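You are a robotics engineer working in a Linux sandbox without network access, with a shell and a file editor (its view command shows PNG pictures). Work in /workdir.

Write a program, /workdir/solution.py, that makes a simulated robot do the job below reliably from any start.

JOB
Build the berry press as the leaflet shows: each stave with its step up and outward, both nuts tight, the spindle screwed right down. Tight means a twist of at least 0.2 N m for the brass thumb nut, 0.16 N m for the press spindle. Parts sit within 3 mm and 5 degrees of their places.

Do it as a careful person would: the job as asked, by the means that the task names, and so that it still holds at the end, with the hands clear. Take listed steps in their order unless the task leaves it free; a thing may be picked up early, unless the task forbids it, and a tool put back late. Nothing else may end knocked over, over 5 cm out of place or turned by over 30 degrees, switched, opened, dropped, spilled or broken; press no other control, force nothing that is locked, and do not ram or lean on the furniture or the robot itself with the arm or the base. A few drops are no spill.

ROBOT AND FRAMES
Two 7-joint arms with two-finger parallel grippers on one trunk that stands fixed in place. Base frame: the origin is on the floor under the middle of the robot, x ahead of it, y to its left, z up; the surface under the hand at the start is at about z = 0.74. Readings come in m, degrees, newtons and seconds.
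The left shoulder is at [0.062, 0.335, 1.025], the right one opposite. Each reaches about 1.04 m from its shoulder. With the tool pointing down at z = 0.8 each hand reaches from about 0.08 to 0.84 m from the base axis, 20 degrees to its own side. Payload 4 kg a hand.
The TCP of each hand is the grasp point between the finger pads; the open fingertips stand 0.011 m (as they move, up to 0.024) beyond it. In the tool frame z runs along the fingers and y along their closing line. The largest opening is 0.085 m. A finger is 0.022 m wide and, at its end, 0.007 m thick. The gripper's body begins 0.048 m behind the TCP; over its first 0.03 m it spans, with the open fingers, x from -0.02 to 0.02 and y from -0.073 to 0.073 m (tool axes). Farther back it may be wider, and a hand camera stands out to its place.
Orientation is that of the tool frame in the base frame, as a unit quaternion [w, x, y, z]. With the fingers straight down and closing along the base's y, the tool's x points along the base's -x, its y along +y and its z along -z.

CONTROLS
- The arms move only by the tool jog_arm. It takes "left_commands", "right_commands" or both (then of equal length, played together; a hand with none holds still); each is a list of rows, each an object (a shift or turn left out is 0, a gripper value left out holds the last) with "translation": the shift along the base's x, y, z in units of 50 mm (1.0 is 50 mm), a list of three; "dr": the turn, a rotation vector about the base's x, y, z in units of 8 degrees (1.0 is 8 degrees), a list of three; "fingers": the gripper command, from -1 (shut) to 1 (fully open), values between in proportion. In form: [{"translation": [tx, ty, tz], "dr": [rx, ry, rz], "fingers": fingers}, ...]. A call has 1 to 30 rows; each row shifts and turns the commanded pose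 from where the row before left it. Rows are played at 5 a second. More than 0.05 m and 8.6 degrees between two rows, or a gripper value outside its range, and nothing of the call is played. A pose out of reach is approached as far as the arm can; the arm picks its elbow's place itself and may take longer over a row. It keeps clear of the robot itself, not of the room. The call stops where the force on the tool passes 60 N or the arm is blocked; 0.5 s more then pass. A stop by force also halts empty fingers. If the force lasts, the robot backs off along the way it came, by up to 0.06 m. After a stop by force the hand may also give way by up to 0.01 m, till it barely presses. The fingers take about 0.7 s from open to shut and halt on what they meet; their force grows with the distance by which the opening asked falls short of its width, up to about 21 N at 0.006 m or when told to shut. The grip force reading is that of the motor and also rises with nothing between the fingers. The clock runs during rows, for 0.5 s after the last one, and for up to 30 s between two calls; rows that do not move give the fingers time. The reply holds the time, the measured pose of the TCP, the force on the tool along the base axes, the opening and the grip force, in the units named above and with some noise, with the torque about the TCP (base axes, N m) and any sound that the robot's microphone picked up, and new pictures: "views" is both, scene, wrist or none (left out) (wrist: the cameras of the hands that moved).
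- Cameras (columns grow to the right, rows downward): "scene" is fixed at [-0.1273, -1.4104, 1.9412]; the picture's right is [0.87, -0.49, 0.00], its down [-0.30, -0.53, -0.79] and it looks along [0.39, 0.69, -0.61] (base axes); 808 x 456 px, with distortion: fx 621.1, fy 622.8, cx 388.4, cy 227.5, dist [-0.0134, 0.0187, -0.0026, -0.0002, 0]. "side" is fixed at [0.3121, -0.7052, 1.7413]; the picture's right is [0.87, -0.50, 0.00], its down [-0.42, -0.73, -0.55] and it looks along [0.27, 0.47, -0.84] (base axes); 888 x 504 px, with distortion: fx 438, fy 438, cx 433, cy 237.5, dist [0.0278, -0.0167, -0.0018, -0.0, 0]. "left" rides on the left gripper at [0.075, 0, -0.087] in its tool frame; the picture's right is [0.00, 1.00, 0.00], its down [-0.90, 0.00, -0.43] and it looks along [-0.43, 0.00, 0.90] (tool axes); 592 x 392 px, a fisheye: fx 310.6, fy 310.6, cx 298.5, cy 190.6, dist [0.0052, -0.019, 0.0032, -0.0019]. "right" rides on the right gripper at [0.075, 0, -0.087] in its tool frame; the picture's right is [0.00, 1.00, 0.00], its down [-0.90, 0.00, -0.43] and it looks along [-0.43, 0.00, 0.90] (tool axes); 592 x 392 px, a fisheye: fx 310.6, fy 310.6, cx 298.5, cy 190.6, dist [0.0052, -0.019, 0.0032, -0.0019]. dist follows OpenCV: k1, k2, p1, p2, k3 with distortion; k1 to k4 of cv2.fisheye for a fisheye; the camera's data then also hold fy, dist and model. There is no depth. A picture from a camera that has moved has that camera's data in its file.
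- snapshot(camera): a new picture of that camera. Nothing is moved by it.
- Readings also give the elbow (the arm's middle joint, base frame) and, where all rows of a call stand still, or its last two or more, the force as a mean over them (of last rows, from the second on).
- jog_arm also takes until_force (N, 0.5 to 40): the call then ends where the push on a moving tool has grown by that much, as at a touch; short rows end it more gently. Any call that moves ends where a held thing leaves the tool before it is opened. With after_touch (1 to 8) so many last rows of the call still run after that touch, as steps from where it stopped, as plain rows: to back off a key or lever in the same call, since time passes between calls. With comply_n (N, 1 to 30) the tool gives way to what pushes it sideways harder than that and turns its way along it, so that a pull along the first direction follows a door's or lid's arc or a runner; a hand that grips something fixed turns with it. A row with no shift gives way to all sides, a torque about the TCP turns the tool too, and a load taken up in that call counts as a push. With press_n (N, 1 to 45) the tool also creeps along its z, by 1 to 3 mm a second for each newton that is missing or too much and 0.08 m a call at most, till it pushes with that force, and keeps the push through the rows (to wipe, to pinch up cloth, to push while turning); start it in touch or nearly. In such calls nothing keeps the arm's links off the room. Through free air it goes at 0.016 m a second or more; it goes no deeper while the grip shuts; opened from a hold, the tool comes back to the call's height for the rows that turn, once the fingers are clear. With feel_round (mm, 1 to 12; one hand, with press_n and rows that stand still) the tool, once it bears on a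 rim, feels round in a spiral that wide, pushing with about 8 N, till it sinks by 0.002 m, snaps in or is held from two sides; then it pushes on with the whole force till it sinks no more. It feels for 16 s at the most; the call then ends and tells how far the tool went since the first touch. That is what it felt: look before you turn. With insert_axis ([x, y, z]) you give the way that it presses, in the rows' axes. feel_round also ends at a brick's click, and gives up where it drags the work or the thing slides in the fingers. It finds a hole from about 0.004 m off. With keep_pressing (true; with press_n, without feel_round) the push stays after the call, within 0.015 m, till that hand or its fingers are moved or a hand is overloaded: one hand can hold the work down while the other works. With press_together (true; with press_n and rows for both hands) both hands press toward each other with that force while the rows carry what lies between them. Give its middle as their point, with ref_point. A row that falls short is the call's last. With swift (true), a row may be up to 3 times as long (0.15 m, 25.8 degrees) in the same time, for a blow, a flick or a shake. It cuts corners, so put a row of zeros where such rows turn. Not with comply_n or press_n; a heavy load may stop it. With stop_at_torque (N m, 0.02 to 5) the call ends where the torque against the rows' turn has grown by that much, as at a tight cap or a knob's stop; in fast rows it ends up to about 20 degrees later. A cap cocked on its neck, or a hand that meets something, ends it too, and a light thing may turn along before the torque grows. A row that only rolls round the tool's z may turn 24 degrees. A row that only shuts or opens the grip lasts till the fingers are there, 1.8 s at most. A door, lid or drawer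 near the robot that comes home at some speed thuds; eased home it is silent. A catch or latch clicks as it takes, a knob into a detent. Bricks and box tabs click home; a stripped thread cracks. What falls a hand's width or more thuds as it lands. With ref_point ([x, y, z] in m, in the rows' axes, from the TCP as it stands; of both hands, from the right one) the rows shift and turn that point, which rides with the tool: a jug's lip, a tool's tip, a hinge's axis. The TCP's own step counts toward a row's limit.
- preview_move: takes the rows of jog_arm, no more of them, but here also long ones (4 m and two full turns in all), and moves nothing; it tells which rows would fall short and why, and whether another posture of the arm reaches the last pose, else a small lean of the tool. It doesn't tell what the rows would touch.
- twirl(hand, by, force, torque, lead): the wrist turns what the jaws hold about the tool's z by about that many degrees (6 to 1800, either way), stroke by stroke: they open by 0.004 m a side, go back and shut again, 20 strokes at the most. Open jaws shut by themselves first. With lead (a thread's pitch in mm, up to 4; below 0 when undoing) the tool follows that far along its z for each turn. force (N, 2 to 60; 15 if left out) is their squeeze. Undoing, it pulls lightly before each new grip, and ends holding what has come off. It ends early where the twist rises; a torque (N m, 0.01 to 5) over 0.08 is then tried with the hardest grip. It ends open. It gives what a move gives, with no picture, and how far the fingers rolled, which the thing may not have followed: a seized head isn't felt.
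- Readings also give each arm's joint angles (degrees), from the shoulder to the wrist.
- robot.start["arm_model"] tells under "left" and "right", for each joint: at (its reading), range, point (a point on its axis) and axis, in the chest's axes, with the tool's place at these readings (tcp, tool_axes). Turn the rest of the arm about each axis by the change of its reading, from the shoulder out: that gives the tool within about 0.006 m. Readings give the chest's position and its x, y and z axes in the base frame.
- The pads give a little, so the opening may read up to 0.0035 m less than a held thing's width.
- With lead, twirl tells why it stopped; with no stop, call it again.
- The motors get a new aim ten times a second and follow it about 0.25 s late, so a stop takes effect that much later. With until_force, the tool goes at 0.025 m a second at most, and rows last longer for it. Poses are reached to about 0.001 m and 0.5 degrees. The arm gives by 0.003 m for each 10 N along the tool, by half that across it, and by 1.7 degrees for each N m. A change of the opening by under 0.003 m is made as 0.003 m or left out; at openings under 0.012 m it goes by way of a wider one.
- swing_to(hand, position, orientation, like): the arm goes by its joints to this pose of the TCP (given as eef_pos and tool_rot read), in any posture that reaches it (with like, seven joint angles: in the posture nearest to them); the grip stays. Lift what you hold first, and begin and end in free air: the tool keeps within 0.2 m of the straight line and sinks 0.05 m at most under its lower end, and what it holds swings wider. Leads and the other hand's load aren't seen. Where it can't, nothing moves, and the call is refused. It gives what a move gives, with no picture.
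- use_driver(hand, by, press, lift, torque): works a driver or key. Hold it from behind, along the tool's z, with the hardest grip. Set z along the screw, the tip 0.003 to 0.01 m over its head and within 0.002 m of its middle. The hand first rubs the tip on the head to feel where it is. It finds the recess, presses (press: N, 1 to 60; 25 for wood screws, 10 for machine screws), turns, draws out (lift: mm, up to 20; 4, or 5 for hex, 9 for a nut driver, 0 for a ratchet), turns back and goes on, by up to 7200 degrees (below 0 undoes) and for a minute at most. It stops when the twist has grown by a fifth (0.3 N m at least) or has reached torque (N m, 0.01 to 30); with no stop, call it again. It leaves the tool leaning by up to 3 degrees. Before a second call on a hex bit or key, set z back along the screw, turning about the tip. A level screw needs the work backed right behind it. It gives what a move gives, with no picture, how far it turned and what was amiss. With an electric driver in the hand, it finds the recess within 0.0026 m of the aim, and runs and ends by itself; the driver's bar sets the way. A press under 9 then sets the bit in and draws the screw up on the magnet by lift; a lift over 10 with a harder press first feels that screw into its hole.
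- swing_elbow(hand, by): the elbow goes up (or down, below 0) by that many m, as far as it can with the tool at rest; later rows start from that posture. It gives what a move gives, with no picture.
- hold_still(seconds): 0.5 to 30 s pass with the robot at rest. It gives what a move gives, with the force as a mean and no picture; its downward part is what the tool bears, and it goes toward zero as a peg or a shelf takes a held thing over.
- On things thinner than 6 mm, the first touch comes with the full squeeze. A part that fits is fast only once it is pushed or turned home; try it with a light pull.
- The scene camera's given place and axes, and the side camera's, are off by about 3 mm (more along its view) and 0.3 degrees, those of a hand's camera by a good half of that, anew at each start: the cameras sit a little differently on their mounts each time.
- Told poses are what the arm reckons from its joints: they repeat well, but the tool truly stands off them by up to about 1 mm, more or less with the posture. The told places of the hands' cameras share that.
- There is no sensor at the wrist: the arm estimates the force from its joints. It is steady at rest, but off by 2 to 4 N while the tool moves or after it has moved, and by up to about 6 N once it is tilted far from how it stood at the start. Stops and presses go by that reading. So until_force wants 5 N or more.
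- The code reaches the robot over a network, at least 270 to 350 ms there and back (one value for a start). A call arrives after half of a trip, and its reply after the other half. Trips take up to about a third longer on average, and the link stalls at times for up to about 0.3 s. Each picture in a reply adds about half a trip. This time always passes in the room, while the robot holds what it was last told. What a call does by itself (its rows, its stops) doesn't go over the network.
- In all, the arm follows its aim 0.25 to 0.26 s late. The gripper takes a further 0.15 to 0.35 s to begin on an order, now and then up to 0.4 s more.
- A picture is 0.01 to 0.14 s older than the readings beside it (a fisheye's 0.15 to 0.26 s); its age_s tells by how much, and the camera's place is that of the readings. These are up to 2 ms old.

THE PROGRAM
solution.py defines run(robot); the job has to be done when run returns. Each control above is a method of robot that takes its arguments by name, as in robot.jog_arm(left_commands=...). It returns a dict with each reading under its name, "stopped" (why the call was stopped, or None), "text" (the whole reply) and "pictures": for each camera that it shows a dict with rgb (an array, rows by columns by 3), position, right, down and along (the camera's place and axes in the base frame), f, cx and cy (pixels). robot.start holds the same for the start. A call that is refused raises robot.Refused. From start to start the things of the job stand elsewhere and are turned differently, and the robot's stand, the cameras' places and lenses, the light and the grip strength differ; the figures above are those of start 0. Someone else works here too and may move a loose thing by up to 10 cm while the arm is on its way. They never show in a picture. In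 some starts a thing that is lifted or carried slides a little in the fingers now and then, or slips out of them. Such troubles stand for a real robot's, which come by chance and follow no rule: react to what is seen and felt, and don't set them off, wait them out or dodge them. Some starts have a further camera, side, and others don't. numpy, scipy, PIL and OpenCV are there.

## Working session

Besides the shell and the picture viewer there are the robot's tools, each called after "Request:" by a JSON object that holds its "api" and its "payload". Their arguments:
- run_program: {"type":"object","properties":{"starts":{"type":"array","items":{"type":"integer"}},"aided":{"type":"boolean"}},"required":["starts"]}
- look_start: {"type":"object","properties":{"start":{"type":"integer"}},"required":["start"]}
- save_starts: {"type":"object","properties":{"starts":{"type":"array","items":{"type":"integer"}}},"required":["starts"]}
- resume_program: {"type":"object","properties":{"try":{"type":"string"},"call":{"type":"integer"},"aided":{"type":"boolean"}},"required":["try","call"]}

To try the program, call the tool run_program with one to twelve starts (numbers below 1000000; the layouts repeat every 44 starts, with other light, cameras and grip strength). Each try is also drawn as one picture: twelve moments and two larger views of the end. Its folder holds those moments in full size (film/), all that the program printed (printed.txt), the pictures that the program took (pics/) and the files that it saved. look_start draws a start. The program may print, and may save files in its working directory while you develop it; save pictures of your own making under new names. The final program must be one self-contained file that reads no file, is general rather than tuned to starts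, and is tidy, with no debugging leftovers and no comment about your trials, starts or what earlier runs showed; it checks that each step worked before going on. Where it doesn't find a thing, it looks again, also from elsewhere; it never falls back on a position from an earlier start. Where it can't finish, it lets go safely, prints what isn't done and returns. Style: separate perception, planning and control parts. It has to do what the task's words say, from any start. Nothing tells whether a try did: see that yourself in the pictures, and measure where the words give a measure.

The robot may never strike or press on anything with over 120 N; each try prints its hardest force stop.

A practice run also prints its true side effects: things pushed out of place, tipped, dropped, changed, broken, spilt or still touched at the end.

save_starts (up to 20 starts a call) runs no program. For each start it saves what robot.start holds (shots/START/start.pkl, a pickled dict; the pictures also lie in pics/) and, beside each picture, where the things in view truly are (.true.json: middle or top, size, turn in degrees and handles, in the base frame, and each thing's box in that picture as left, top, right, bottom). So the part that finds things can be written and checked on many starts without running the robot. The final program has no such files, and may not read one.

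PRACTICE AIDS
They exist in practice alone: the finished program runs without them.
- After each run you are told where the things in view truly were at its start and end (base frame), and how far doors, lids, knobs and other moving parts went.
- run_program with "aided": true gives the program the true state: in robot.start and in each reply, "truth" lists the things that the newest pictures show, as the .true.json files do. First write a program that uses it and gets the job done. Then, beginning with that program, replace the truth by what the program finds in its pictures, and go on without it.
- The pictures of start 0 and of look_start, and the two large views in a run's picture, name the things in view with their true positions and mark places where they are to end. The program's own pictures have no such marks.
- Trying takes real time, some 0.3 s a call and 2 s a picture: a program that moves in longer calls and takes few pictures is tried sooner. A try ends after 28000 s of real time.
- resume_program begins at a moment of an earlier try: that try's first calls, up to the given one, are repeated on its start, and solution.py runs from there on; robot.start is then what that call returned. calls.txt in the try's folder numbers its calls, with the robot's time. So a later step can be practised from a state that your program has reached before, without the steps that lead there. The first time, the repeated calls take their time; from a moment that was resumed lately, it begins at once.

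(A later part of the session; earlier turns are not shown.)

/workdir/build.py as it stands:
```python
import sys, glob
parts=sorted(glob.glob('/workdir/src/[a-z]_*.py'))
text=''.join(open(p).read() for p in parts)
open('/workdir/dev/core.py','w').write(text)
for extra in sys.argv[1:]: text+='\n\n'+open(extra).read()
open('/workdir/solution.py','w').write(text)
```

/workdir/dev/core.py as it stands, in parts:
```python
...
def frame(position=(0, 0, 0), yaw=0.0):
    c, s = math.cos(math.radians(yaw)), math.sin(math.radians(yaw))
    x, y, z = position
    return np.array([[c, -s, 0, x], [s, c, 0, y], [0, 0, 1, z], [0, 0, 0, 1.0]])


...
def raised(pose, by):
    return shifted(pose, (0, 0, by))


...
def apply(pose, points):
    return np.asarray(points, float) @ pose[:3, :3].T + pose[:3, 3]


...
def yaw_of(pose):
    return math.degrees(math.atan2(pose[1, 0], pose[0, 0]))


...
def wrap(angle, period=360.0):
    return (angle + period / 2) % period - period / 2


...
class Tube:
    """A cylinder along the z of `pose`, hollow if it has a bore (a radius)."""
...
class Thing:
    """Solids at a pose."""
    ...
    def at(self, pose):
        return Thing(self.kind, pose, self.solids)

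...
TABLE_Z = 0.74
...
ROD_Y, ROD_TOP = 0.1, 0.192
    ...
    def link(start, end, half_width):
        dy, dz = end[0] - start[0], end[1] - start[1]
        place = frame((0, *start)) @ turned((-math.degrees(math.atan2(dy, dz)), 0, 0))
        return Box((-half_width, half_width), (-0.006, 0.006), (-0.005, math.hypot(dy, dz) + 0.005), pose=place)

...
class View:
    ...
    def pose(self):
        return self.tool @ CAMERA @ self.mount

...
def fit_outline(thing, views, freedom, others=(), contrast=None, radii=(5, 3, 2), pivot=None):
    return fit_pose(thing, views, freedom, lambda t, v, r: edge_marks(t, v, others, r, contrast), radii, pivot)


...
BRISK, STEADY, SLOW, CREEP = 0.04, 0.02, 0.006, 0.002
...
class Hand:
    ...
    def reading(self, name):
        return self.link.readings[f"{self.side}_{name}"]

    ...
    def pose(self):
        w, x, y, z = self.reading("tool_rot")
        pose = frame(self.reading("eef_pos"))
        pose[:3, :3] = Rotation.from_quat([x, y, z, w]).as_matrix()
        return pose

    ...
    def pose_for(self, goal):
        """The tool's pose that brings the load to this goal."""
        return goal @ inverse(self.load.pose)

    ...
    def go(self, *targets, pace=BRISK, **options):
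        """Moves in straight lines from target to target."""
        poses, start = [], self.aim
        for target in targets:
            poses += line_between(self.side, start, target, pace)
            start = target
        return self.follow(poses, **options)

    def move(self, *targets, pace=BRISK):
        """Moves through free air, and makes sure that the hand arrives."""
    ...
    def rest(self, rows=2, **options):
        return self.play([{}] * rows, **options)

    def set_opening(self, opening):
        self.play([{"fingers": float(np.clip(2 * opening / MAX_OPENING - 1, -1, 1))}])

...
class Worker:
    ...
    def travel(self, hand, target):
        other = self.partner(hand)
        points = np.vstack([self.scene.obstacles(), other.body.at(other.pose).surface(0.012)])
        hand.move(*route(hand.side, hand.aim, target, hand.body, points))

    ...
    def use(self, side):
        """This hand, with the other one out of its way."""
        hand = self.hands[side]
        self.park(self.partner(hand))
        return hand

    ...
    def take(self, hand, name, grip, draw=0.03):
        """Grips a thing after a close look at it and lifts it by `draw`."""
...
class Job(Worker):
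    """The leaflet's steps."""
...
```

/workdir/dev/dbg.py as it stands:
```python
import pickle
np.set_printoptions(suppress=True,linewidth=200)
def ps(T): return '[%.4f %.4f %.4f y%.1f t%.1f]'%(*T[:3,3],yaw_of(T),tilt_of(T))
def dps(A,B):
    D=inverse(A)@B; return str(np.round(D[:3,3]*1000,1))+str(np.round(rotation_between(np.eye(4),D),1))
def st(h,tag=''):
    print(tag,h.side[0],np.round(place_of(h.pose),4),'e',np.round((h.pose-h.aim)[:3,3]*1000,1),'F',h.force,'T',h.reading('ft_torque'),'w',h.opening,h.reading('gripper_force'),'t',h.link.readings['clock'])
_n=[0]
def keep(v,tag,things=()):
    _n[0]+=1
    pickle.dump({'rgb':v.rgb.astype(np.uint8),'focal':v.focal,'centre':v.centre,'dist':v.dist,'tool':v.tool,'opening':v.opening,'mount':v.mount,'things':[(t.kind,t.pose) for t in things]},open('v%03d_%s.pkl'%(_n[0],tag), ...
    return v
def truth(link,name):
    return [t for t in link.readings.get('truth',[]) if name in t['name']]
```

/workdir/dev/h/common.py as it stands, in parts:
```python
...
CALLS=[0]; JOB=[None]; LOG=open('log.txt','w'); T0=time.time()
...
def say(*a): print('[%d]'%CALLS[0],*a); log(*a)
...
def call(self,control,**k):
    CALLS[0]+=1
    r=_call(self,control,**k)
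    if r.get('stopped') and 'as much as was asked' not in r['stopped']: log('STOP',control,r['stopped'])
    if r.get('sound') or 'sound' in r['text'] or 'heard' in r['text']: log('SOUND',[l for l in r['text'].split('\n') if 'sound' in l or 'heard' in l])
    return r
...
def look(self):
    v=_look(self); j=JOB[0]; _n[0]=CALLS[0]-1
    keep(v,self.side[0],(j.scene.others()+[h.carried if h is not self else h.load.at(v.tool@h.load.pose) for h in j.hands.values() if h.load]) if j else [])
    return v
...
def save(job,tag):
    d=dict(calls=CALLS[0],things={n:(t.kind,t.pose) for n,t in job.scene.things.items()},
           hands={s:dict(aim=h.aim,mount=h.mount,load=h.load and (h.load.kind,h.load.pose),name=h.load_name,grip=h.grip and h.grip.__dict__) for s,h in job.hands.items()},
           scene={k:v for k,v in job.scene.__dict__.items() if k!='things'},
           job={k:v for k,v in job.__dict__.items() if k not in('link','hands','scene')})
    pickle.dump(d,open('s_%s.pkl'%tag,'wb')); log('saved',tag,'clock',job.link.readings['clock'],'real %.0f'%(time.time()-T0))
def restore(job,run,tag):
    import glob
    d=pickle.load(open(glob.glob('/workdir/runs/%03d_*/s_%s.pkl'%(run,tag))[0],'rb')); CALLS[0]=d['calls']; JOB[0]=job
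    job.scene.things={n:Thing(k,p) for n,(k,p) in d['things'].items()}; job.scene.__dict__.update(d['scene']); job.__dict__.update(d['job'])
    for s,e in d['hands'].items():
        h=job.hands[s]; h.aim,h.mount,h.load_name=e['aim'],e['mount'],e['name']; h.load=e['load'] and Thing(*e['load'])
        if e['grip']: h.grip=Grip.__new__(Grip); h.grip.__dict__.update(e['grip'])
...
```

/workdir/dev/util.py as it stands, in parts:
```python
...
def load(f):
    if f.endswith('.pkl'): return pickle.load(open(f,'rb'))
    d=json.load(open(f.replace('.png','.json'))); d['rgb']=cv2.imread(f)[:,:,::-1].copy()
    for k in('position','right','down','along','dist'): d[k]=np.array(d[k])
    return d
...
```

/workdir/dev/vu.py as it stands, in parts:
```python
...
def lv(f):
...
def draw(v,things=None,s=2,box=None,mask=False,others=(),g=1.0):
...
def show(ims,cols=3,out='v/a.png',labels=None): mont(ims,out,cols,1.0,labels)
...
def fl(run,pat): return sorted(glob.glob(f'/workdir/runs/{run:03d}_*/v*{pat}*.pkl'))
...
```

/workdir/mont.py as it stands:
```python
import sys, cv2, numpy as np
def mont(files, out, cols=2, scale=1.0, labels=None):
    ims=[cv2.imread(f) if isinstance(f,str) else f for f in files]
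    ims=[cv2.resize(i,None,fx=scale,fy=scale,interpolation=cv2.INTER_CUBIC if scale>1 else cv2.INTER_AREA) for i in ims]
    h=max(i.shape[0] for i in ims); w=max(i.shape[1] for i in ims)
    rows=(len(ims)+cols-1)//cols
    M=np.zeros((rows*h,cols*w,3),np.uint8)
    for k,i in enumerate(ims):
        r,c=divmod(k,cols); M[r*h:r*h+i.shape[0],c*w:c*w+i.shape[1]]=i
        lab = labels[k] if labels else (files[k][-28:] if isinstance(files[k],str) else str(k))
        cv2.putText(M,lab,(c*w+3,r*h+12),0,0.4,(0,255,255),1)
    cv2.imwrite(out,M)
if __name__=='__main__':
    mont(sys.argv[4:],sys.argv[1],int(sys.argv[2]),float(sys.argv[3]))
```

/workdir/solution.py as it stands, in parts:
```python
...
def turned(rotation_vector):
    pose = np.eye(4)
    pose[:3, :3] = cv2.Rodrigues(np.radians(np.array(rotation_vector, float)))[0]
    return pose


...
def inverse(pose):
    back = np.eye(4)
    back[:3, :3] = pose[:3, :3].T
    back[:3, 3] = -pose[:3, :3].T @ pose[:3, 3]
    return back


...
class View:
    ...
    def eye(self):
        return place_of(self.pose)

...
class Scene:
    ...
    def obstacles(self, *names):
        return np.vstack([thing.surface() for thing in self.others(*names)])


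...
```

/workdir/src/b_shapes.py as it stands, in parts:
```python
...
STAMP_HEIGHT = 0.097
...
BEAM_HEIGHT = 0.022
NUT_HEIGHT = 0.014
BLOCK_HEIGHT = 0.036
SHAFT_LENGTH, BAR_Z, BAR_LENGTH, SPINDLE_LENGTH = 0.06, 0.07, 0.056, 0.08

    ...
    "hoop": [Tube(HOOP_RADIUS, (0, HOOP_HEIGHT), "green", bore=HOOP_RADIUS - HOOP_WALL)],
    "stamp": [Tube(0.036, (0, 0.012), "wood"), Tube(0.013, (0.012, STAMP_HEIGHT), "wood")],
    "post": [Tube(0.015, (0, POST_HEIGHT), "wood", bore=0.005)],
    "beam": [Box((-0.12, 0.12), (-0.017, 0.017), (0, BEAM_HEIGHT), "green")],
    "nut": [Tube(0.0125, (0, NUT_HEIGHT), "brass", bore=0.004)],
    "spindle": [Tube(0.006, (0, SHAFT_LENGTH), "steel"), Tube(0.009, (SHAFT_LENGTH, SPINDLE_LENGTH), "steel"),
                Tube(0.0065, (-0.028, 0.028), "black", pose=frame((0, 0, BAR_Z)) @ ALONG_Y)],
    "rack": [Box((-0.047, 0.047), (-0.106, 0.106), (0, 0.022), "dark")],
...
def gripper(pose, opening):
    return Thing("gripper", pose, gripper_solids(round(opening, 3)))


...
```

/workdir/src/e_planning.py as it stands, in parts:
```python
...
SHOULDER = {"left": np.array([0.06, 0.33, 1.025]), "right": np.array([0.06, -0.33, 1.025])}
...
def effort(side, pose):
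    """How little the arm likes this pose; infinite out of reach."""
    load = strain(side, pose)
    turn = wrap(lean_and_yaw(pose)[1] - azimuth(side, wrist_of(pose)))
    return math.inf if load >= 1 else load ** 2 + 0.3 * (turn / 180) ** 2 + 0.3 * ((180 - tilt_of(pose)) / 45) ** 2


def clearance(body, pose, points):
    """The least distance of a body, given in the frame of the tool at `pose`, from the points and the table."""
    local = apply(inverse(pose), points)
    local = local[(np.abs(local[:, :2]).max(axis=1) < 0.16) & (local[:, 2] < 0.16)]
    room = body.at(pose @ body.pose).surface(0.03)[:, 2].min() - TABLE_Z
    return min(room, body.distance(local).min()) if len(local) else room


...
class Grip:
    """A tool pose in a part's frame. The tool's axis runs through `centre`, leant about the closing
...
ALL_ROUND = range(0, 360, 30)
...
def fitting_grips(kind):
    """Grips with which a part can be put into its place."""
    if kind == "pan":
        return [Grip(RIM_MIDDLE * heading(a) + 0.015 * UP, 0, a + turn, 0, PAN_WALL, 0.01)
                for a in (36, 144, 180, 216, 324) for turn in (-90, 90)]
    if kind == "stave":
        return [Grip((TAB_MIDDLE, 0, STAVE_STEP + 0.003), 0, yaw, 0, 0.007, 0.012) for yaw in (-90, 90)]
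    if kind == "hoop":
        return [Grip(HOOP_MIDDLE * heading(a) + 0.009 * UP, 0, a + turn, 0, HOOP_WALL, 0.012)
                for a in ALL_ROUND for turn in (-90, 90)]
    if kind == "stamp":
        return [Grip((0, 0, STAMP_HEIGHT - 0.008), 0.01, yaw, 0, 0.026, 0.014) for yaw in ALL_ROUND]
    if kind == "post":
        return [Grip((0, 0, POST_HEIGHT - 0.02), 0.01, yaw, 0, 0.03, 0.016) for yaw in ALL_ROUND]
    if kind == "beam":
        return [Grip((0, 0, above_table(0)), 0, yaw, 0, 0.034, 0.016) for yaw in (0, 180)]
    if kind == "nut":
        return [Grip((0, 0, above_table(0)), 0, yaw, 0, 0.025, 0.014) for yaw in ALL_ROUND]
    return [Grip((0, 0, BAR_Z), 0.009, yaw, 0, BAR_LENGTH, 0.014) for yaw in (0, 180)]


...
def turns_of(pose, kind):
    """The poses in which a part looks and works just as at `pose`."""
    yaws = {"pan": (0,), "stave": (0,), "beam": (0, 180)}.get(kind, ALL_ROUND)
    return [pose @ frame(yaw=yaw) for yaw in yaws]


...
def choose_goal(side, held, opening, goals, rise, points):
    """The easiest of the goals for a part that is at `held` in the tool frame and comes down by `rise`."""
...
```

Request:
{"api": "resume_program", "payload": {"try": "025_start5", "call": 454}}

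```text
start 5: the program ran to its end; ended at 937 s after 7 calls; force stops 0; side effects: none; picture: runs/026_start5/film.png
truly, at the start (base frame, m): press base middle [0.576, 0.033, 0.836], turned -92.0 degrees; juice pan middle [0.543, 0.297, 0.755], turned -95.0 degrees; basket stave middle [0.564, -0.144, 0.792], turned -96.0 degrees; basket stave middle [0.559, -0.186, 0.792], turned -96.0 degrees; basket stave middle [0.555, -0.228, 0.792], turned -96.0 degrees; basket stave middle [0.55, -0.269, 0.792], turned -96.0 degrees; basket stave middle [0.546, -0.311, 0.792], turned -96.0 degrees; basket stave middle [0.616, -0.15, 0.792], turned -96.0 degrees; basket stave middle [0.611, -0.192, 0.792], turned -96.0 degrees; basket stave middle [0.607, -0.233, 0.792], turned -96.0 degrees; basket stave middle [0.602, -0.275, 0.792], turned -96.0 degrees; basket stave middle [0.597, -0.317, 0.792], turned -96.0 degrees; green hoop middle [0.598, 0.473, 0.748], turned 63.0 degrees; press stamp middle [0.378, 0.372, 0.788], turned -66.0 degrees; press post middle [0.424, 0.212, 0.802], turned -5.0 degrees; press post middle [0.414, 0.455, 0.802], turned 87.0 degrees
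truly, at the end (base frame, m): press base middle [0.51, 0.037, 0.836], turned -81.0 degrees; juice pan middle [0.494, 0.036, 0.783], turned -80.0 degrees; basket stave middle [0.531, 0.0, 0.819], turned 28.0 degrees; basket stave middle [0.55, 0.019, 0.819], turned 64.0 degrees; basket stave middle [0.553, 0.047, 0.819], turned 100.0 degrees; basket stave middle [0.541, 0.07, 0.819], turned 136.0 degrees; basket stave middle [0.516, 0.082, 0.819], turned 172.0 degrees; basket stave middle [0.489, 0.078, 0.819], turned -152.0 degrees; basket stave middle [0.471, 0.058, 0.819], turned -116.0 degrees; basket stave middle [0.467, 0.032, 0.819], turned -80.0 degrees; basket stave middle [0.48, 0.008, 0.819], turned -44.0 degrees; basket stave middle [0.504, -0.004, 0.819], turned -8.0 degrees; green hoop middle [0.511, 0.04, 0.855], turned 14.0 degrees; press stamp middle [0.51, 0.04, 0.838], turned -85.0 degrees; press post middle [0.495, 0.137, 0.83], turned 0.0 degrees; press post middle [0.525, -0.062, 0.83], turned 5.0 degrees
on l [ 0.5253 -0.0619  0.9563] e [0.9 0.5 0. ] F [-0.3  2.2 -0.6] T [-0.48, -0.18, 0.17] w 0.0251 42.6 t 868.3
[457] [ 0.1  0.1 -0.9][-0.3 -0.1 -0. ]
[458] clock: 901.2
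left_eef_pos: [0.5251, -0.0619, 0.9541]
left_tool_rot: [0.001, 0.898, -0.44, 0.007]
left_wrist_force: [0.8, 2.7, 0.5]
left_mean force: [0.95, 2.81, 0.44]
left_ft_torque: [-0.49, 0.14, 0.05]
left_grip_width: 0.0381
left_gripper_force: 0.1
left_joint angles: [42.4, 44.4, 5.4, 56.9, -3.8, 78.0, 14.4]
left_elbow: [0.2818, 0.1351, 1.3252]
right_eef_pos: [0.2397, -0.4983, 1.0808]
right_tool_rot: [-0.004, 0.924, -0.382, 0.0]
right_wrist_force: [1.2, -0.2, -0.4]
right_mean force: [1.14, -0.14, -0.34]
right_ft_torque: [-0.03, 0.29, 0.01]
right_grip_width: 0.0437
right_gripper_force: 0.1
right_joint angles: [-84.3, -9.6, -32.7, 107.0, -5.6, 81.4, 8.0]
right_elbow: [0.0461, -0.2571, 1.4389]
chest position: [0.0001, -0.0, 1.0249]
chest axes: [[1.0, 0.0, 0.0], [0.0, 1.0, 0.0], [0.0, 0.0, 1.0]]
fingers rolled: 360.0
strokes: 4
 l [ 0.5251 -0.0619  0.9541] e [ 0.7  0.5 -2.2] F [0.8 2.7 0.5] T [-0.49, 0.14, 0.05] w 0.0381 0.1 t 901.2
[460] clock: 935.5
left_eef_pos: [0.5248, -0.0616, 0.9535]
left_tool_rot: [-0.002, 0.898, -0.439, 0.009]
left_wrist_force: [0.3, 0.6, -1.0]
left_mean force: [0.34, 0.83, -1.01]
left_ft_torque: [-0.05, -0.06, 0.07]
left_grip_width: 0.036
left_gripper_force: 0.1
left_joint angles: [40.0, 44.5, -0.6, 57.0, 0
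 l [ 0.5248 -0.0616  0.9535] e [-0.3  0.3 -0.6] F [ 0.3  0.6 -1. ] T [-0.05, -0.06, 0.07] w 0.036 0.1 t 935.5
[461] {'stopped': None, 'clock': 935.5, 'chest position': [0.0001, -0.0, 1.0249], 'chest axes': [[1.0, 0.0, 0.0], [0.0, 1.0, 0.0], [0.0, 0.0, 1.0]], 'fingers rolled': 360.0, 'strokes': 4}
```

```bash
cd /workdir/dev; cat > t.py <<'EOF'
from vu import *
vs=[lv(f) for f in fl(26,'')]
ims=[]
for v in vs:
    base=[t for t in v.things if t.kind=='base'][0]
    for dz in (0,-0.004):
        n=Thing('nut',base.pose@frame((0,0.1,ROD_TOP+dz)),[Tube(0.013,(0,0.0143),'brass',bore=0.0055)])
        ims.append(draw(v,[n],s=4,box=(apply(n.pose,(0,0,0.0)),60,60)))
show(ims,4)
EOF
python3 t.py
```

```text
(no output)
```

View /workdir/v/a.png

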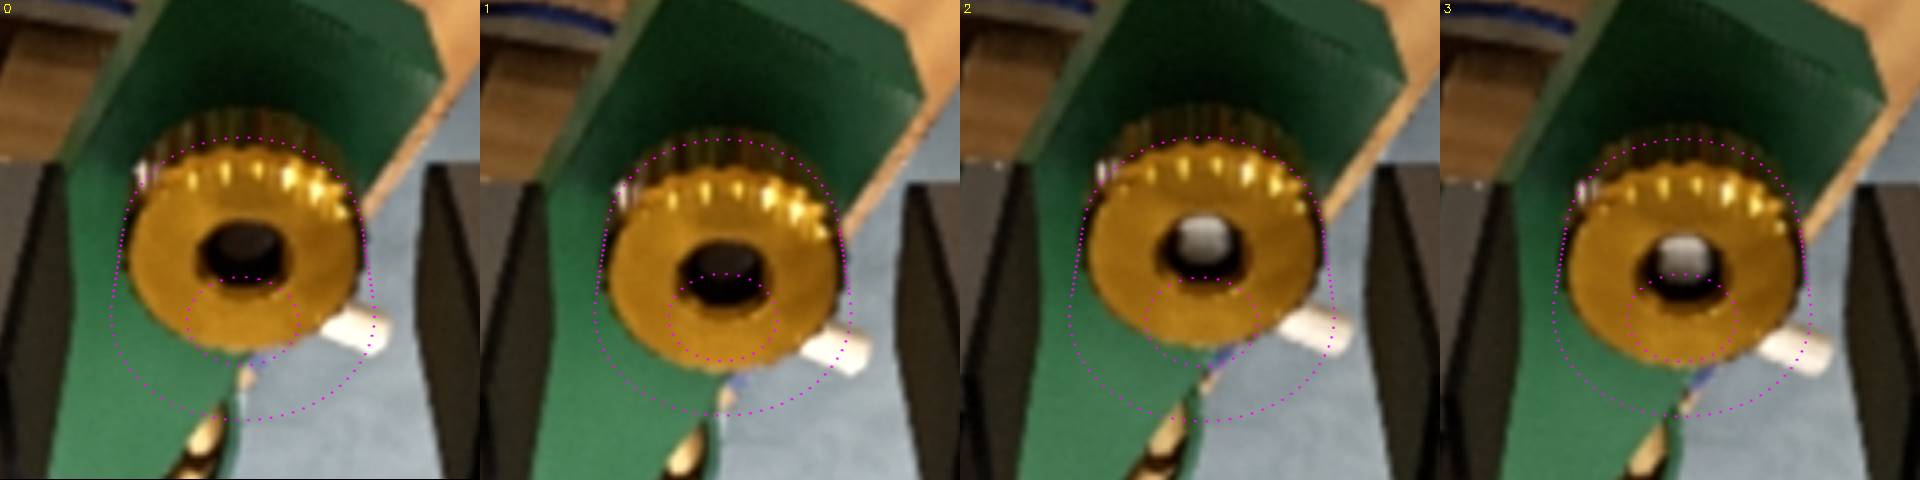

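```bash
cd /workdir/dev; cat > t.py <<'EOF'
from vu import *
vs=[lv(f) for f in fl(26,'')]
ims=[]
for v in vs:
    base=[t for t in v.things if t.kind=='base'][0]
    for dz in (-0.01,):
        n=Thing('nut',base.pose@frame((0,0.1,ROD_TOP+dz)),[Tube(0.0128,(0.001,0.0135),'brass')])
        f=fit_outline(n,[v],(0.0003,0.0003,0.006,0,0,0),(),None,(8,5,3,2)); print(dps(base.pose@frame((0,0.1,ROD_TOP)),f.pose),f.support)
        ims.append(draw(v,[n.at(f.pose)],s=4,box=(apply(n.pose,(0,0,0.0)),60,60)))
show(ims,4)
EOF
python3 t.py
```

```text
[  0.3   0.2 -10.8][0. 0. 0.] 0.6043956043956044
[  0.3   0.1 -11.6][0. 0. 0.] 0.6483516483516484
```

View /workdir/v/a.png

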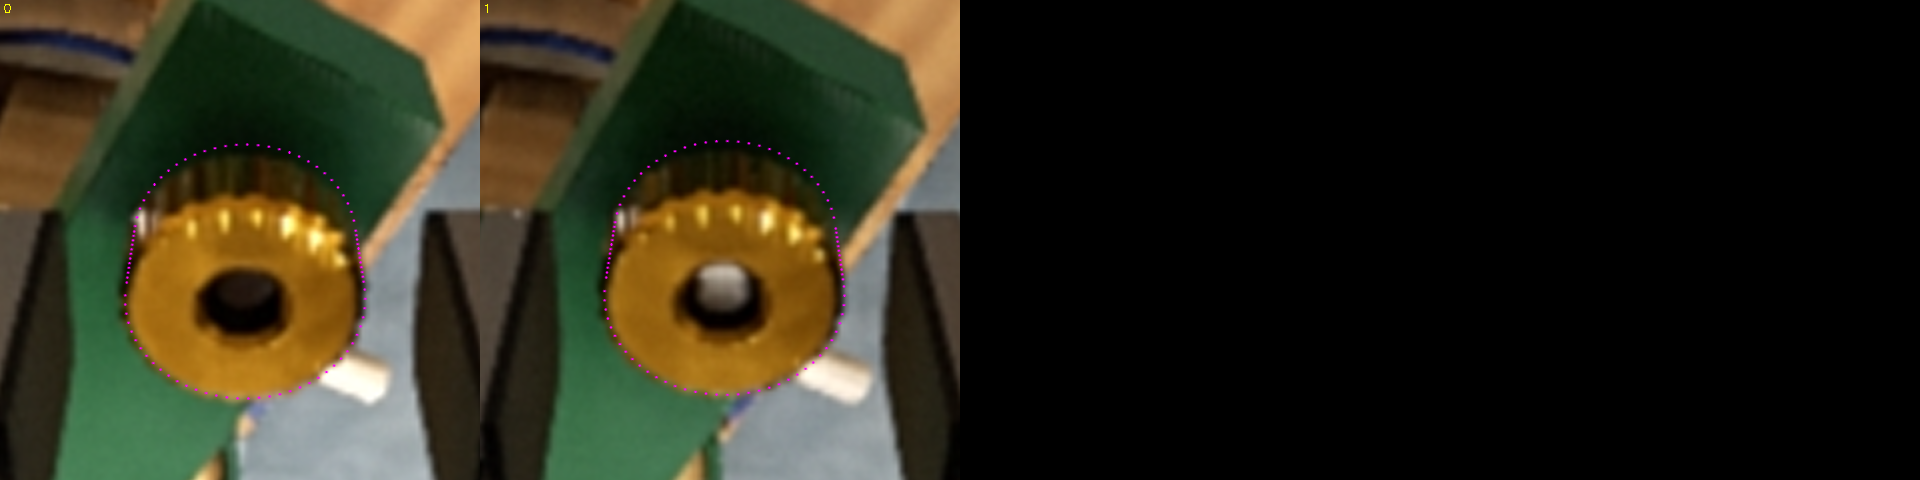

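```bash
cd /workdir; cat >> dev/h/common.py <<'EOF'
def brief(r): return {k:v for k,v in r.items() if k not in('text','pictures','truth') and not k.startswith(('left','right','chest'))}
def nutz(hand,base,y,guess):
    v=hand.look()
    n=Thing('nut',base.pose@frame((0,y,ROD_TOP+guess)),[Tube(0.0128,(0.001,0.0135),'brass')])
    f=fit_outline(n,[v],(0.0003,0.0003,0.006,0,0,0),(),None,(8,5,3,2)); z=f.pose[2,3]-TABLE_Z-ROD_TOP; say('nut z %.1f %.2f'%(z*1000,f.support)); return z
EOF
cat > dev/h/p14.py <<'EOF'
def run(robot):
    job=Job(robot); restore(job,26,'nuton'); CALLS[0]=461
    L,R=job.hands['left'],job.hands['right']; S=job.scene
    base=S['base']; hand=L; hand.load=None
    hand.aim=hand.pose
    hand.move(raised(hand.aim,-0.0095),pace=SLOW); z=-0.0116
    for k in range(7):
        r=job.link.call('twirl',hand='left',by=360,lead=1.25,torque=0.3); say(brief(r)); st(hand); hand.aim=hand.pose
        z=nutz(hand,base,0.1,z-0.001)
        if r['stopped']: break
    say(r['text'][-600:])
    save(job,'nut')
EOF
python3 build.py dev/dbg.py dev/h/common.py dev/h/p14.py
```

```text
(no output)
```

Request:
{"api": "resume_program", "payload": {"try": "026_start5", "call": 461}}

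```text
start 5: the program ran to its end; ended at 1104 s after 11 calls; force stops 0; side effects: none; picture: runs/027_start5/film.png
truly, at the start (base frame, m): press base middle [0.576, 0.033, 0.836], turned -92.0 degrees; juice pan middle [0.543, 0.297, 0.755], turned -95.0 degrees; basket stave middle [0.564, -0.144, 0.792], turned -96.0 degrees; basket stave middle [0.559, -0.186, 0.792], turned -96.0 degrees; basket stave middle [0.555, -0.228, 0.792], turned -96.0 degrees; basket stave middle [0.55, -0.269, 0.792], turned -96.0 degrees; basket stave middle [0.546, -0.311, 0.792], turned -96.0 degrees; basket stave middle [0.616, -0.15, 0.792], turned -96.0 degrees; basket stave middle [0.611, -0.192, 0.792], turned -96.0 degrees; basket stave middle [0.607, -0.233, 0.792], turned -96.0 degrees; basket stave middle [0.602, -0.275, 0.792], turned -96.0 degrees; basket stave middle [0.597, -0.317, 0.792], turned -96.0 degrees; green hoop middle [0.598, 0.473, 0.748], turned 63.0 degrees; press stamp middle [0.378, 0.372, 0.788], turned -66.0 degrees; press post middle [0.424, 0.212, 0.802], turned -5.0 degrees; press post middle [0.414, 0.455, 0.802], turned 87.0 degrees
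truly, at the end (base frame, m): press base middle [0.51, 0.037, 0.836], turned -81.0 degrees; juice pan middle [0.494, 0.036, 0.783], turned -80.0 degrees; basket stave middle [0.531, 0.0, 0.819], turned 28.0 degrees; basket stave middle [0.55, 0.019, 0.819], turned 64.0 degrees; basket stave middle [0.553, 0.047, 0.819], turned 100.0 degrees; basket stave middle [0.541, 0.07, 0.819], turned 136.0 degrees; basket stave middle [0.516, 0.082, 0.819], turned 172.0 degrees; basket stave middle [0.489, 0.078, 0.819], turned -152.0 degrees; basket stave middle [0.471, 0.058, 0.819], turned -116.0 degrees; basket stave middle [0.467, 0.032, 0.819], turned -80.0 degrees; basket stave middle [0.48, 0.008, 0.819], turned -43.0 degrees; basket stave middle [0.504, -0.005, 0.819], turned -8.0 degrees; green hoop middle [0.511, 0.04, 0.855], turned 14.0 degrees; press stamp middle [0.51, 0.04, 0.838], turned -85.0 degrees; press post middle [0.495, 0.137, 0.83], turned 0.0 degrees; press post middle [0.525, -0.062, 0.83], turned 5.0 degrees
[463] {'stopped': None, 'clock': 970.8, 'fingers rolled': 360.0, 'strokes': 4}
 l [ 0.5247 -0.0615  0.9427] e [-0.1  0.  -1.3] F [-0.9  1.1  0.3] T [-0.15, -0.28, 0.2] w 0.036 0.1 t 970.8
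[464] nut z -12.7 0.54
[465] {'stopped': None, 'clock': 1004.7, 'fingers rolled': 360.0, 'strokes': 4}
 l [ 0.5247 -0.0622  0.942 ] e [ 0.  -0.7 -0.7] F [0.6 0.9 0.2] T [-0.15, 0.12, -0.04] w 0.036 0.0 t 1004.7
[466] nut z -14.1 0.56
[467] {'stopped': None, 'clock': 1039.2, 'fingers rolled': 360.0, 'strokes': 4}
 l [ 0.5248 -0.0623  0.9406] e [ 0.1 -0.1 -1.4] F [ 1.2  0.5 -0.4] T [0.0, 0.02, 0.15] w 0.036 0.0 t 1039.2
[468] nut z -15.2 0.51
[469] {'stopped': None, 'clock': 1073.8, 'fingers rolled': 360.0, 'strokes': 4}
 l [ 0.5246 -0.062   0.9398] e [-0.2  0.3 -0.8] F [-1.   0.8  0.8] T [-0.11, -0.03, -0.07] w 0.036 0.0 t 1073.8
[470] nut z -16.2 0.45
[471] {'stopped': 'the twist at the wrist rose to the torque asked for', 'clock': 1102.2, 'fingers rolled': 183.0, 'strokes': 4}
 l [ 0.5248 -0.0623  0.9384] e [ 0.2 -0.3 -1.4] F [-0.5  0.1  1.5] T [0.0, -0.17, 0.14] w 0.0369 0.1 t 1102.2
[472] nut z -17.2 0.54
[472] , 8.2, 78.9, 19.6]
left_elbow: [0.3061, 0.146, 1.313]
right_eef_pos: [0.2398, -0.4983, 1.0808]
right_tool_rot: [-0.004, 0.924, -0.382, 0.0]
right_wrist_force: [0.6, -0.2, 1.5]
right_mean force: [0.5, -0.19, 1.49]
right_ft_torque: [-0.02, 0.25, -0.12]
right_grip_width: 0.0437
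right_gripper_force: 0.0
right_joint angles: [-83.9, -9.6, -32.3, 107.0, -5.5, 81.4, 7.9]
right_elbow: [0.046, -0.2578, 1.4388]
chest position: [0.0001, -0.0, 1.0249]
chest axes: [[1.0, 0.0, 0.0], [0.0, 1.0, 0.0], [0.0, 0.0, 1.0]]
fingers rolled: 183.0
strokes: 4
stopped: the twist at the wrist rose to the torque asked for
```

```bash
cd /workdir
cat > dev/h/p15.py <<'EOF'
def run(robot):
    job=Job(robot); restore(job,27,'nut')
    L,R=job.hands['left'],job.hands['right']; S=job.scene
    base=S['base']; hand=L
    hand.aim=hand.pose; a0=hand.aim
    hand.set_opening(0); hand.rest(3); st(hand,'grip')
    def tz(): r=hand.rest(4); return r['left_ft_torque'][2],round(wrap(yaw_of(hand.pose)-yaw_of(a0)),2)
    out=[tz()]
    for k in range(10):
        hand.go(hand.aim@frame(yaw=0.5)); out.append(tz())
    say(out)
    hand.set_opening(0.036); say(tz()); hand.go(a0)
    for tq in (0.3,0.4,0.6):
        r=job.link.call('twirl',hand='left',by=90,lead=1.25,torque=tq); say(tq,brief(r)); st(hand); hand.aim=hand.pose
        z=nutz(hand,base,0.1,-0.017)
EOF
python3 build.py dev/dbg.py dev/h/common.py dev/h/p15.py
```

```text
(no output)
```

Request:
{"api": "resume_program", "payload": {"try": "027_start5", "call": 472}}

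```text
start 5: the program ran to its end; ended at 1184 s after 32 calls; force stops 0; side effects: none; picture: runs/028_start5/film.png
truly, at the start (base frame, m): press base middle [0.576, 0.033, 0.836], turned -92.0 degrees; juice pan middle [0.543, 0.297, 0.755], turned -95.0 degrees; basket stave middle [0.564, -0.144, 0.792], turned -96.0 degrees; basket stave middle [0.559, -0.186, 0.792], turned -96.0 degrees; basket stave middle [0.555, -0.228, 0.792], turned -96.0 degrees; basket stave middle [0.55, -0.269, 0.792], turned -96.0 degrees; basket stave middle [0.546, -0.311, 0.792], turned -96.0 degrees; basket stave middle [0.616, -0.15, 0.792], turned -96.0 degrees; basket stave middle [0.611, -0.192, 0.792], turned -96.0 degrees; basket stave middle [0.607, -0.233, 0.792], turned -96.0 degrees; basket stave middle [0.602, -0.275, 0.792], turned -96.0 degrees; basket stave middle [0.597, -0.317, 0.792], turned -96.0 degrees; green hoop middle [0.598, 0.473, 0.748], turned 63.0 degrees; press stamp middle [0.378, 0.372, 0.788], turned -66.0 degrees; press post middle [0.424, 0.212, 0.802], turned -5.0 degrees; press post middle [0.414, 0.455, 0.802], turned 87.0 degrees
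truly, at the end (base frame, m): press base middle [0.51, 0.037, 0.836], turned -81.0 degrees; juice pan middle [0.494, 0.036, 0.783], turned -80.0 degrees; basket stave middle [0.531, 0.0, 0.819], turned 28.0 degrees; basket stave middle [0.55, 0.019, 0.819], turned 64.0 degrees; basket stave middle [0.553, 0.046, 0.819], turned 100.0 degrees; basket stave middle [0.541, 0.07, 0.819], turned 136.0 degrees; basket stave middle [0.516, 0.082, 0.819], turned 172.0 degrees; basket stave middle [0.489, 0.078, 0.819], turned -152.0 degrees; basket stave middle [0.471, 0.058, 0.819], turned -116.0 degrees; basket stave middle [0.467, 0.032, 0.819], turned -80.0 degrees; basket stave middle [0.48, 0.008, 0.819], turned -43.0 degrees; basket stave middle [0.504, -0.005, 0.819], turned -8.0 degrees; green hoop middle [0.511, 0.04, 0.855], turned 14.0 degrees; press stamp middle [0.51, 0.04, 0.838], turned -85.0 degrees; press post middle [0.495, 0.137, 0.83], turned 0.0 degrees; press post middle [0.525, -0.062, 0.83], turned 5.0 degrees
grip l [ 0.525  -0.0622  0.9385] e [0.3 0.2 0.2] F [0.6 0.3 1.4] T [-0.07, -0.29, 0.11] w 0.0239 43.0 t 1106.7
[495] [(0.08, -0.0), (0.16, -0.42), (0.25, -0.83), (0.18, -1.09), (0.25, -1.91), (0.22, -2.17), (0.31, -2.58), (0.34, -3.25), (0.24, -3.41), (0.33, -4.14), (0.29, -4.81)]
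[497] (0.07, -4.8)
[499] 0.3 {'stopped': 'the twist at the wrist rose to the torque asked for', 'clock': 1151.1, 'fingers rolled': 2.0, 'strokes': 2}
 l [ 0.525  -0.0616  0.9388] e [0.3 0.8 0.5] F [-0.1  2.1 -0.9] T [-0.02, -0.03, 0.01] w 0.0369 0.0 t 1151.1
[500] nut z -16.9 0.52
[501] 0.4 {'stopped': 'the twist at the wrist rose to the torque asked for', 'clock': 1164.9, 'fingers rolled': 1.0, 'strokes': 2}
 l [ 0.5249 -0.0612  0.9386] e [-0.1  0.4 -0.2] F [0.1 1.6 0. ] T [-0.02, 0.08, -0.04] w 0.036 0.1 t 1164.9
[502] nut z -17.1 0.47
[503] 0.6 {'stopped': None, 'clock': 1182.4, 'fingers rolled': 90.0, 'strokes': 3}
 l [ 0.5243 -0.0626  0.9379] e [-0.6 -1.4 -0.7] F [-0.6  0.4 -0.2] T [-0.12, -0.15, 0.04] w 0.036 0.0 t 1182.4
[504] nut z -17.4 0.43
```

```bash
cd /workdir
python3 - <<'EOF'
import re
s=open('/workdir/src/b_shapes.py').read()
s=s.replace('NUT_HEIGHT = 0.014','NUT_HEIGHT = 0.0143').replace('[Tube(0.0125, (0, NUT_HEIGHT), "brass", bore=0.004)]','[Tube(0.013, (0, NUT_HEIGHT), "brass", bore=0.004)]')
s=s.replace('0.06, 0.07, 0.056, 0.08','0.06, 0.0695, 0.055, 0.079').replace('Tube(0.009, (SHAFT_LENGTH','Tube(0.0095, (SHAFT_LENGTH').replace('Tube(0.0065, (-0.028, 0.028)','Tube(0.0068, (-BAR_LENGTH / 2, BAR_LENGTH / 2)')
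s=s.replace('[Tube(0.036, (0, 0.012), "wood"), Tube(0.013, (0.012, STAMP_HEIGHT), "wood")]','[Tube(0.036, (0, 0.012), "wood"), Tube(0.014, (0.012, STAMP_HEIGHT), "wood")]')
open('/workdir/src/b_shapes.py','w').write(s)
s=open('/workdir/src/e_planning.py').read()
s=s.replace('0.025, 0.014)','0.026, 0.014)').replace('0, 0.026, 0.014) for yaw in ALL_ROUND]\n    if kind == "post"','0, 0.028, 0.014) for yaw in ALL_ROUND]\n    if kind == "post"')
open('/workdir/src/e_planning.py','w').write(s)
EOF
cat > dev/h/p16.py <<'EOF'
def run(robot):
    job=Job(robot); restore(job,27,'nut')
    L,R=job.hands['left'],job.hands['right']; S=job.scene
    base=S['base']; L.aim=L.pose; L.move(raised(L.aim,0.04))
    S.things['nut0']=Thing('nut',base.pose@frame((0,0.1,0.174)))
    S['spindle'].pose=frame((0.3353,-0.225,0.746),-82.6)@turned((0,86.7,0))
    sp=S['spindle']; pts=S.obstacles('spindle')
    grips=[Grip((0,0,BAR_Z),b,yaw,lean,BAR_LENGTH,0.014) for yaw in (0,180) for lean in (-60,-45,-30,30,45,60) for b in (0.003,)]
    for g in grips: g.pose=g.pose@frame((0,0,0))
    goals=turns_of(base.pose@frame((0,0,0.174-0.008)),'spindle')
    for g in grips:
        p=sp.pose@g.pose
        if p[2,2]>0: continue
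        for off in (-0.005,0.005):
            q=p@frame((off,0,0))
            say(ps(q),off,np.round(q[:3,0],2),[round(effort(s,q),2) for s in SHOULDER],round(clearance(gripper(np.eye(4),0.069),q,pts),4),[round(choose_goal(s,inverse(g.pose),0.065,goals,0.03,pts)[1],2) for s in SHOULDER])
EOF
python3 build.py dev/dbg.py dev/h/common.py dev/h/p16.py
cat > dev/off.py <<'EOF'
"""run a harness offline against a dummy robot that just follows the aims"""
import sys,os; sys.path.insert(0,'/workdir'); os.makedirs('/tmp/off',exist_ok=True); os.chdir('/tmp/off')
import runpy,numpy as np
G=runpy.run_path('/workdir/solution.py'); G=G['run'].__globals__
class Dummy:
    start={s+'_'+k:v for s in('left','right') for k,v in dict(eef_pos=[0.5,0,1.],tool_rot=[0,1,0,0],grip_width=0.04).items()}
G['Hand'].move=lambda *a,**k:None
G['run'](Dummy())
EOF
python3 dev/off.py
```

```text
[472] [0.3457 -0.3053 0.7636 y-82.6 t123.3] -0.005 [ 0.07 -0.54 -0.84] [inf, 0.5] -0.0138 [0.14, 0.13]
[472] [0.3464 -0.3108 0.7553 y-82.6 t123.3] 0.005 [ 0.07 -0.54 -0.84] [inf, 0.5] -0.0222 [0.14, 0.13]
[472] [0.3452 -0.3015 0.7662 y-82.6 t138.3] -0.005 [ 0.1  -0.74 -0.67] [inf, 0.28] -0.0028 [0.3, 0.3]
[472] [0.3462 -0.3089 0.7595 y-82.6 t138.3] 0.005 [ 0.1  -0.74 -0.67] [inf, 0.28] -0.004 [0.3, 0.3]
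[472] [0.3447 -0.2970 0.7676 y-82.6 t153.3] -0.005 [ 0.12 -0.89 -0.45] [inf, 0.15] 0.004 [0.62, 0.54]
[472] [0.3458 -0.3059 0.7631 y-82.6 t153.3] 0.005 [ 0.12 -0.89 -0.45] [inf, 0.14] 0.0007 [0.62, 0.54]
[472] [0.3458 -0.3059 0.7631 y97.4 t153.3] -0.005 [-0.12  0.89  0.45] [inf, 1.15] 0.0007 [0.58, 0.61]
[472] [0.3447 -0.2970 0.7676 y97.4 t153.3] 0.005 [-0.12  0.89  0.45] [inf, 1.12] 0.004 [0.58, 0.61]
[472] [0.3462 -0.3089 0.7595 y97.4 t138.3] -0.005 [-0.1   0.74  0.67] [inf, inf] -0.004 [0.35, np.float64(0.34)]
[472] [0.3452 -0.3015 0.7662 y97.4 t138.3] 0.005 [-0.1   0.74  0.67] [inf, inf] -0.0028 [0.35, np.float64(0.34)]
[472] [0.3464 -0.3108 0.7553 y97.4 t123.3] -0.005 [-0.07  0.54  0.84] [inf, inf] -0.0049 [0.17, 0.18]
[472] [0.3457 -0.3053 0.7636 y97.4 t123.3] 0.005 [-0.07  0.54  0.84] [inf, inf] -0.0049 [0.17, 0.18]
```

```bash
cd /workdir; cat > dev/h/p16.py <<'EOF'
def run(robot):
    job=Job(robot); restore(job,27,'nut')
    L,R=job.hands['left'],job.hands['right']; S=job.scene
    base=S['base']; L.aim=L.pose; L.move(raised(L.aim,0.04))
    S.things['nut0']=Thing('nut',base.pose@frame((0,0.1,0.174)))
    S['spindle'].pose=frame((0.3353,-0.225,0.746),-82.6)@turned((0,86.7,0))
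    g=Grip((0,0,BAR_Z),0.002,0,0,BAR_LENGTH,0.014)
    g=[g for g in [Grip((0,0,BAR_Z),0.002,yaw,lean,BAR_LENGTH,0.014) for yaw in (0,180) for lean in (-60,60)] if effort('right',S['spindle'].pose@g.pose)<0.3][0]
    sp=S['spindle']
    job.use('right'); job.take(R,'spindle',g,0.05); st(R,'held'); R.look()
    goal,c=choose_goal('right',R.load.pose,0.065,turns_of(base.pose@frame((0,0,0.174)),'spindle'),0.03,S.obstacles()); say(ps(goal),c)
    job.travel(R,raised(R.pose_for(goal),0.03)); st(R); say(R.reading('joint angles'))
    v=R.look()
    save(job,'spover')
EOF
python3 build.py dev/dbg.py dev/h/common.py dev/h/p16.py
```

```text
(no output)
```

Request:
{"api": "resume_program", "payload": {"try": "027_start5", "call": 472}}

```text
start 5: the program ran to its end; ended at 1134 s after 15 calls; force stops 0; side effects: bp spindle is still touched; picture: runs/029_start5/film.png
truly, at the start (base frame, m): press base middle [0.576, 0.033, 0.836], turned -92.0 degrees; juice pan middle [0.543, 0.297, 0.755], turned -95.0 degrees; basket stave middle [0.564, -0.144, 0.792], turned -96.0 degrees; basket stave middle [0.559, -0.186, 0.792], turned -96.0 degrees; basket stave middle [0.555, -0.228, 0.792], turned -96.0 degrees; basket stave middle [0.55, -0.269, 0.792], turned -96.0 degrees; basket stave middle [0.546, -0.311, 0.792], turned -96.0 degrees; basket stave middle [0.616, -0.15, 0.792], turned -96.0 degrees; basket stave middle [0.611, -0.192, 0.792], turned -96.0 degrees; basket stave middle [0.607, -0.233, 0.792], turned -96.0 degrees; basket stave middle [0.602, -0.275, 0.792], turned -96.0 degrees; basket stave middle [0.597, -0.317, 0.792], turned -96.0 degrees; green hoop middle [0.598, 0.473, 0.748], turned 63.0 degrees; press stamp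 middle [0.378, 0.372, 0.788], turned -66.0 degrees; press post middle [0.424, 0.212, 0.802], turned -5.0 degrees; press post middle [0.414, 0.455, 0.802], turned 87.0 degrees
truly, at the end (base frame, m): press base middle [0.51, 0.037, 0.836], turned -81.0 degrees; juice pan middle [0.494, 0.036, 0.783], turned -80.0 degrees; basket stave middle [0.531, 0.0, 0.819], turned 28.0 degrees; basket stave middle [0.55, 0.019, 0.819], turned 64.0 degrees; basket stave middle [0.553, 0.047, 0.819], turned 100.0 degrees; basket stave middle [0.541, 0.07, 0.819], turned 136.0 degrees; basket stave middle [0.516, 0.082, 0.819], turned 172.0 degrees; basket stave middle [0.489, 0.078, 0.819], turned -152.0 degrees; basket stave middle [0.471, 0.058, 0.819], turned -116.0 degrees; basket stave middle [0.467, 0.032, 0.819], turned -80.0 degrees; basket stave middle [0.48, 0.008, 0.819], turned -43.0 degrees; basket stave middle [0.504, -0.005, 0.819], turned -8.0 degrees; green hoop middle [0.511, 0.04, 0.855], turned 14.0 degrees; press stamp middle [0.51, 0.04, 0.838], turned -85.0 degrees; press post middle [0.495, 0.137, 0.83], turned 0.0 degrees; press post middle [0.525, -0.062, 0.83], turned 5.0 degrees
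held r [ 0.3446 -0.3022  0.8166] e [-1.1  2.1  0.4] F [-0.7 -0.2 -0.1] T [-0.18, 0.09, -0.06] w 0.0567 42.4 t 1125.1
[485] [0.5100 0.0370 0.9140 y38.7 t0.0] 0.5367428176075837
 r [0.497  0.0279 1.0239] e [-0.4  1.   1.1] F [ 1.   2.8 -0.6] T [-0.34, 0.31, -0.07] w 0.0567 42.6 t 1132.9
[486] [18.1, 17.1, -25.7, 127.5, -16.9, -24.1, 19.9]
```

```bash
cd /workdir/dev; grep -v saved ../runs/029_start5/log.txt; cat > t.py <<'EOF'
from vu import *
vs=[lv(f) for f in fl(29,'')]
ims=[draw(v,[t for t in v.things if t.kind in('spindle','beam')],s=2,box=(150,60,450,360)) for v in vs]
show(ims,3)
EOF
python3 t.py
```

```text
[477] fit spindle [ 0.  -1.7  0.1][-1.3  0.   0.1] 0.72 177
[482] touch [ -1.5   9.8 -19.7] False went -20.0 [0.3449 -0.3021 0.7664 y-81.1 t153.0] [-1.  -1.   4.7]
[485] [0.5100 0.0370 0.9140 y38.7 t0.0] 0.5367428176075837
[486] [18.1, 17.1, -25.7, 127.5, -16.9, -24.1, 19.9]
```

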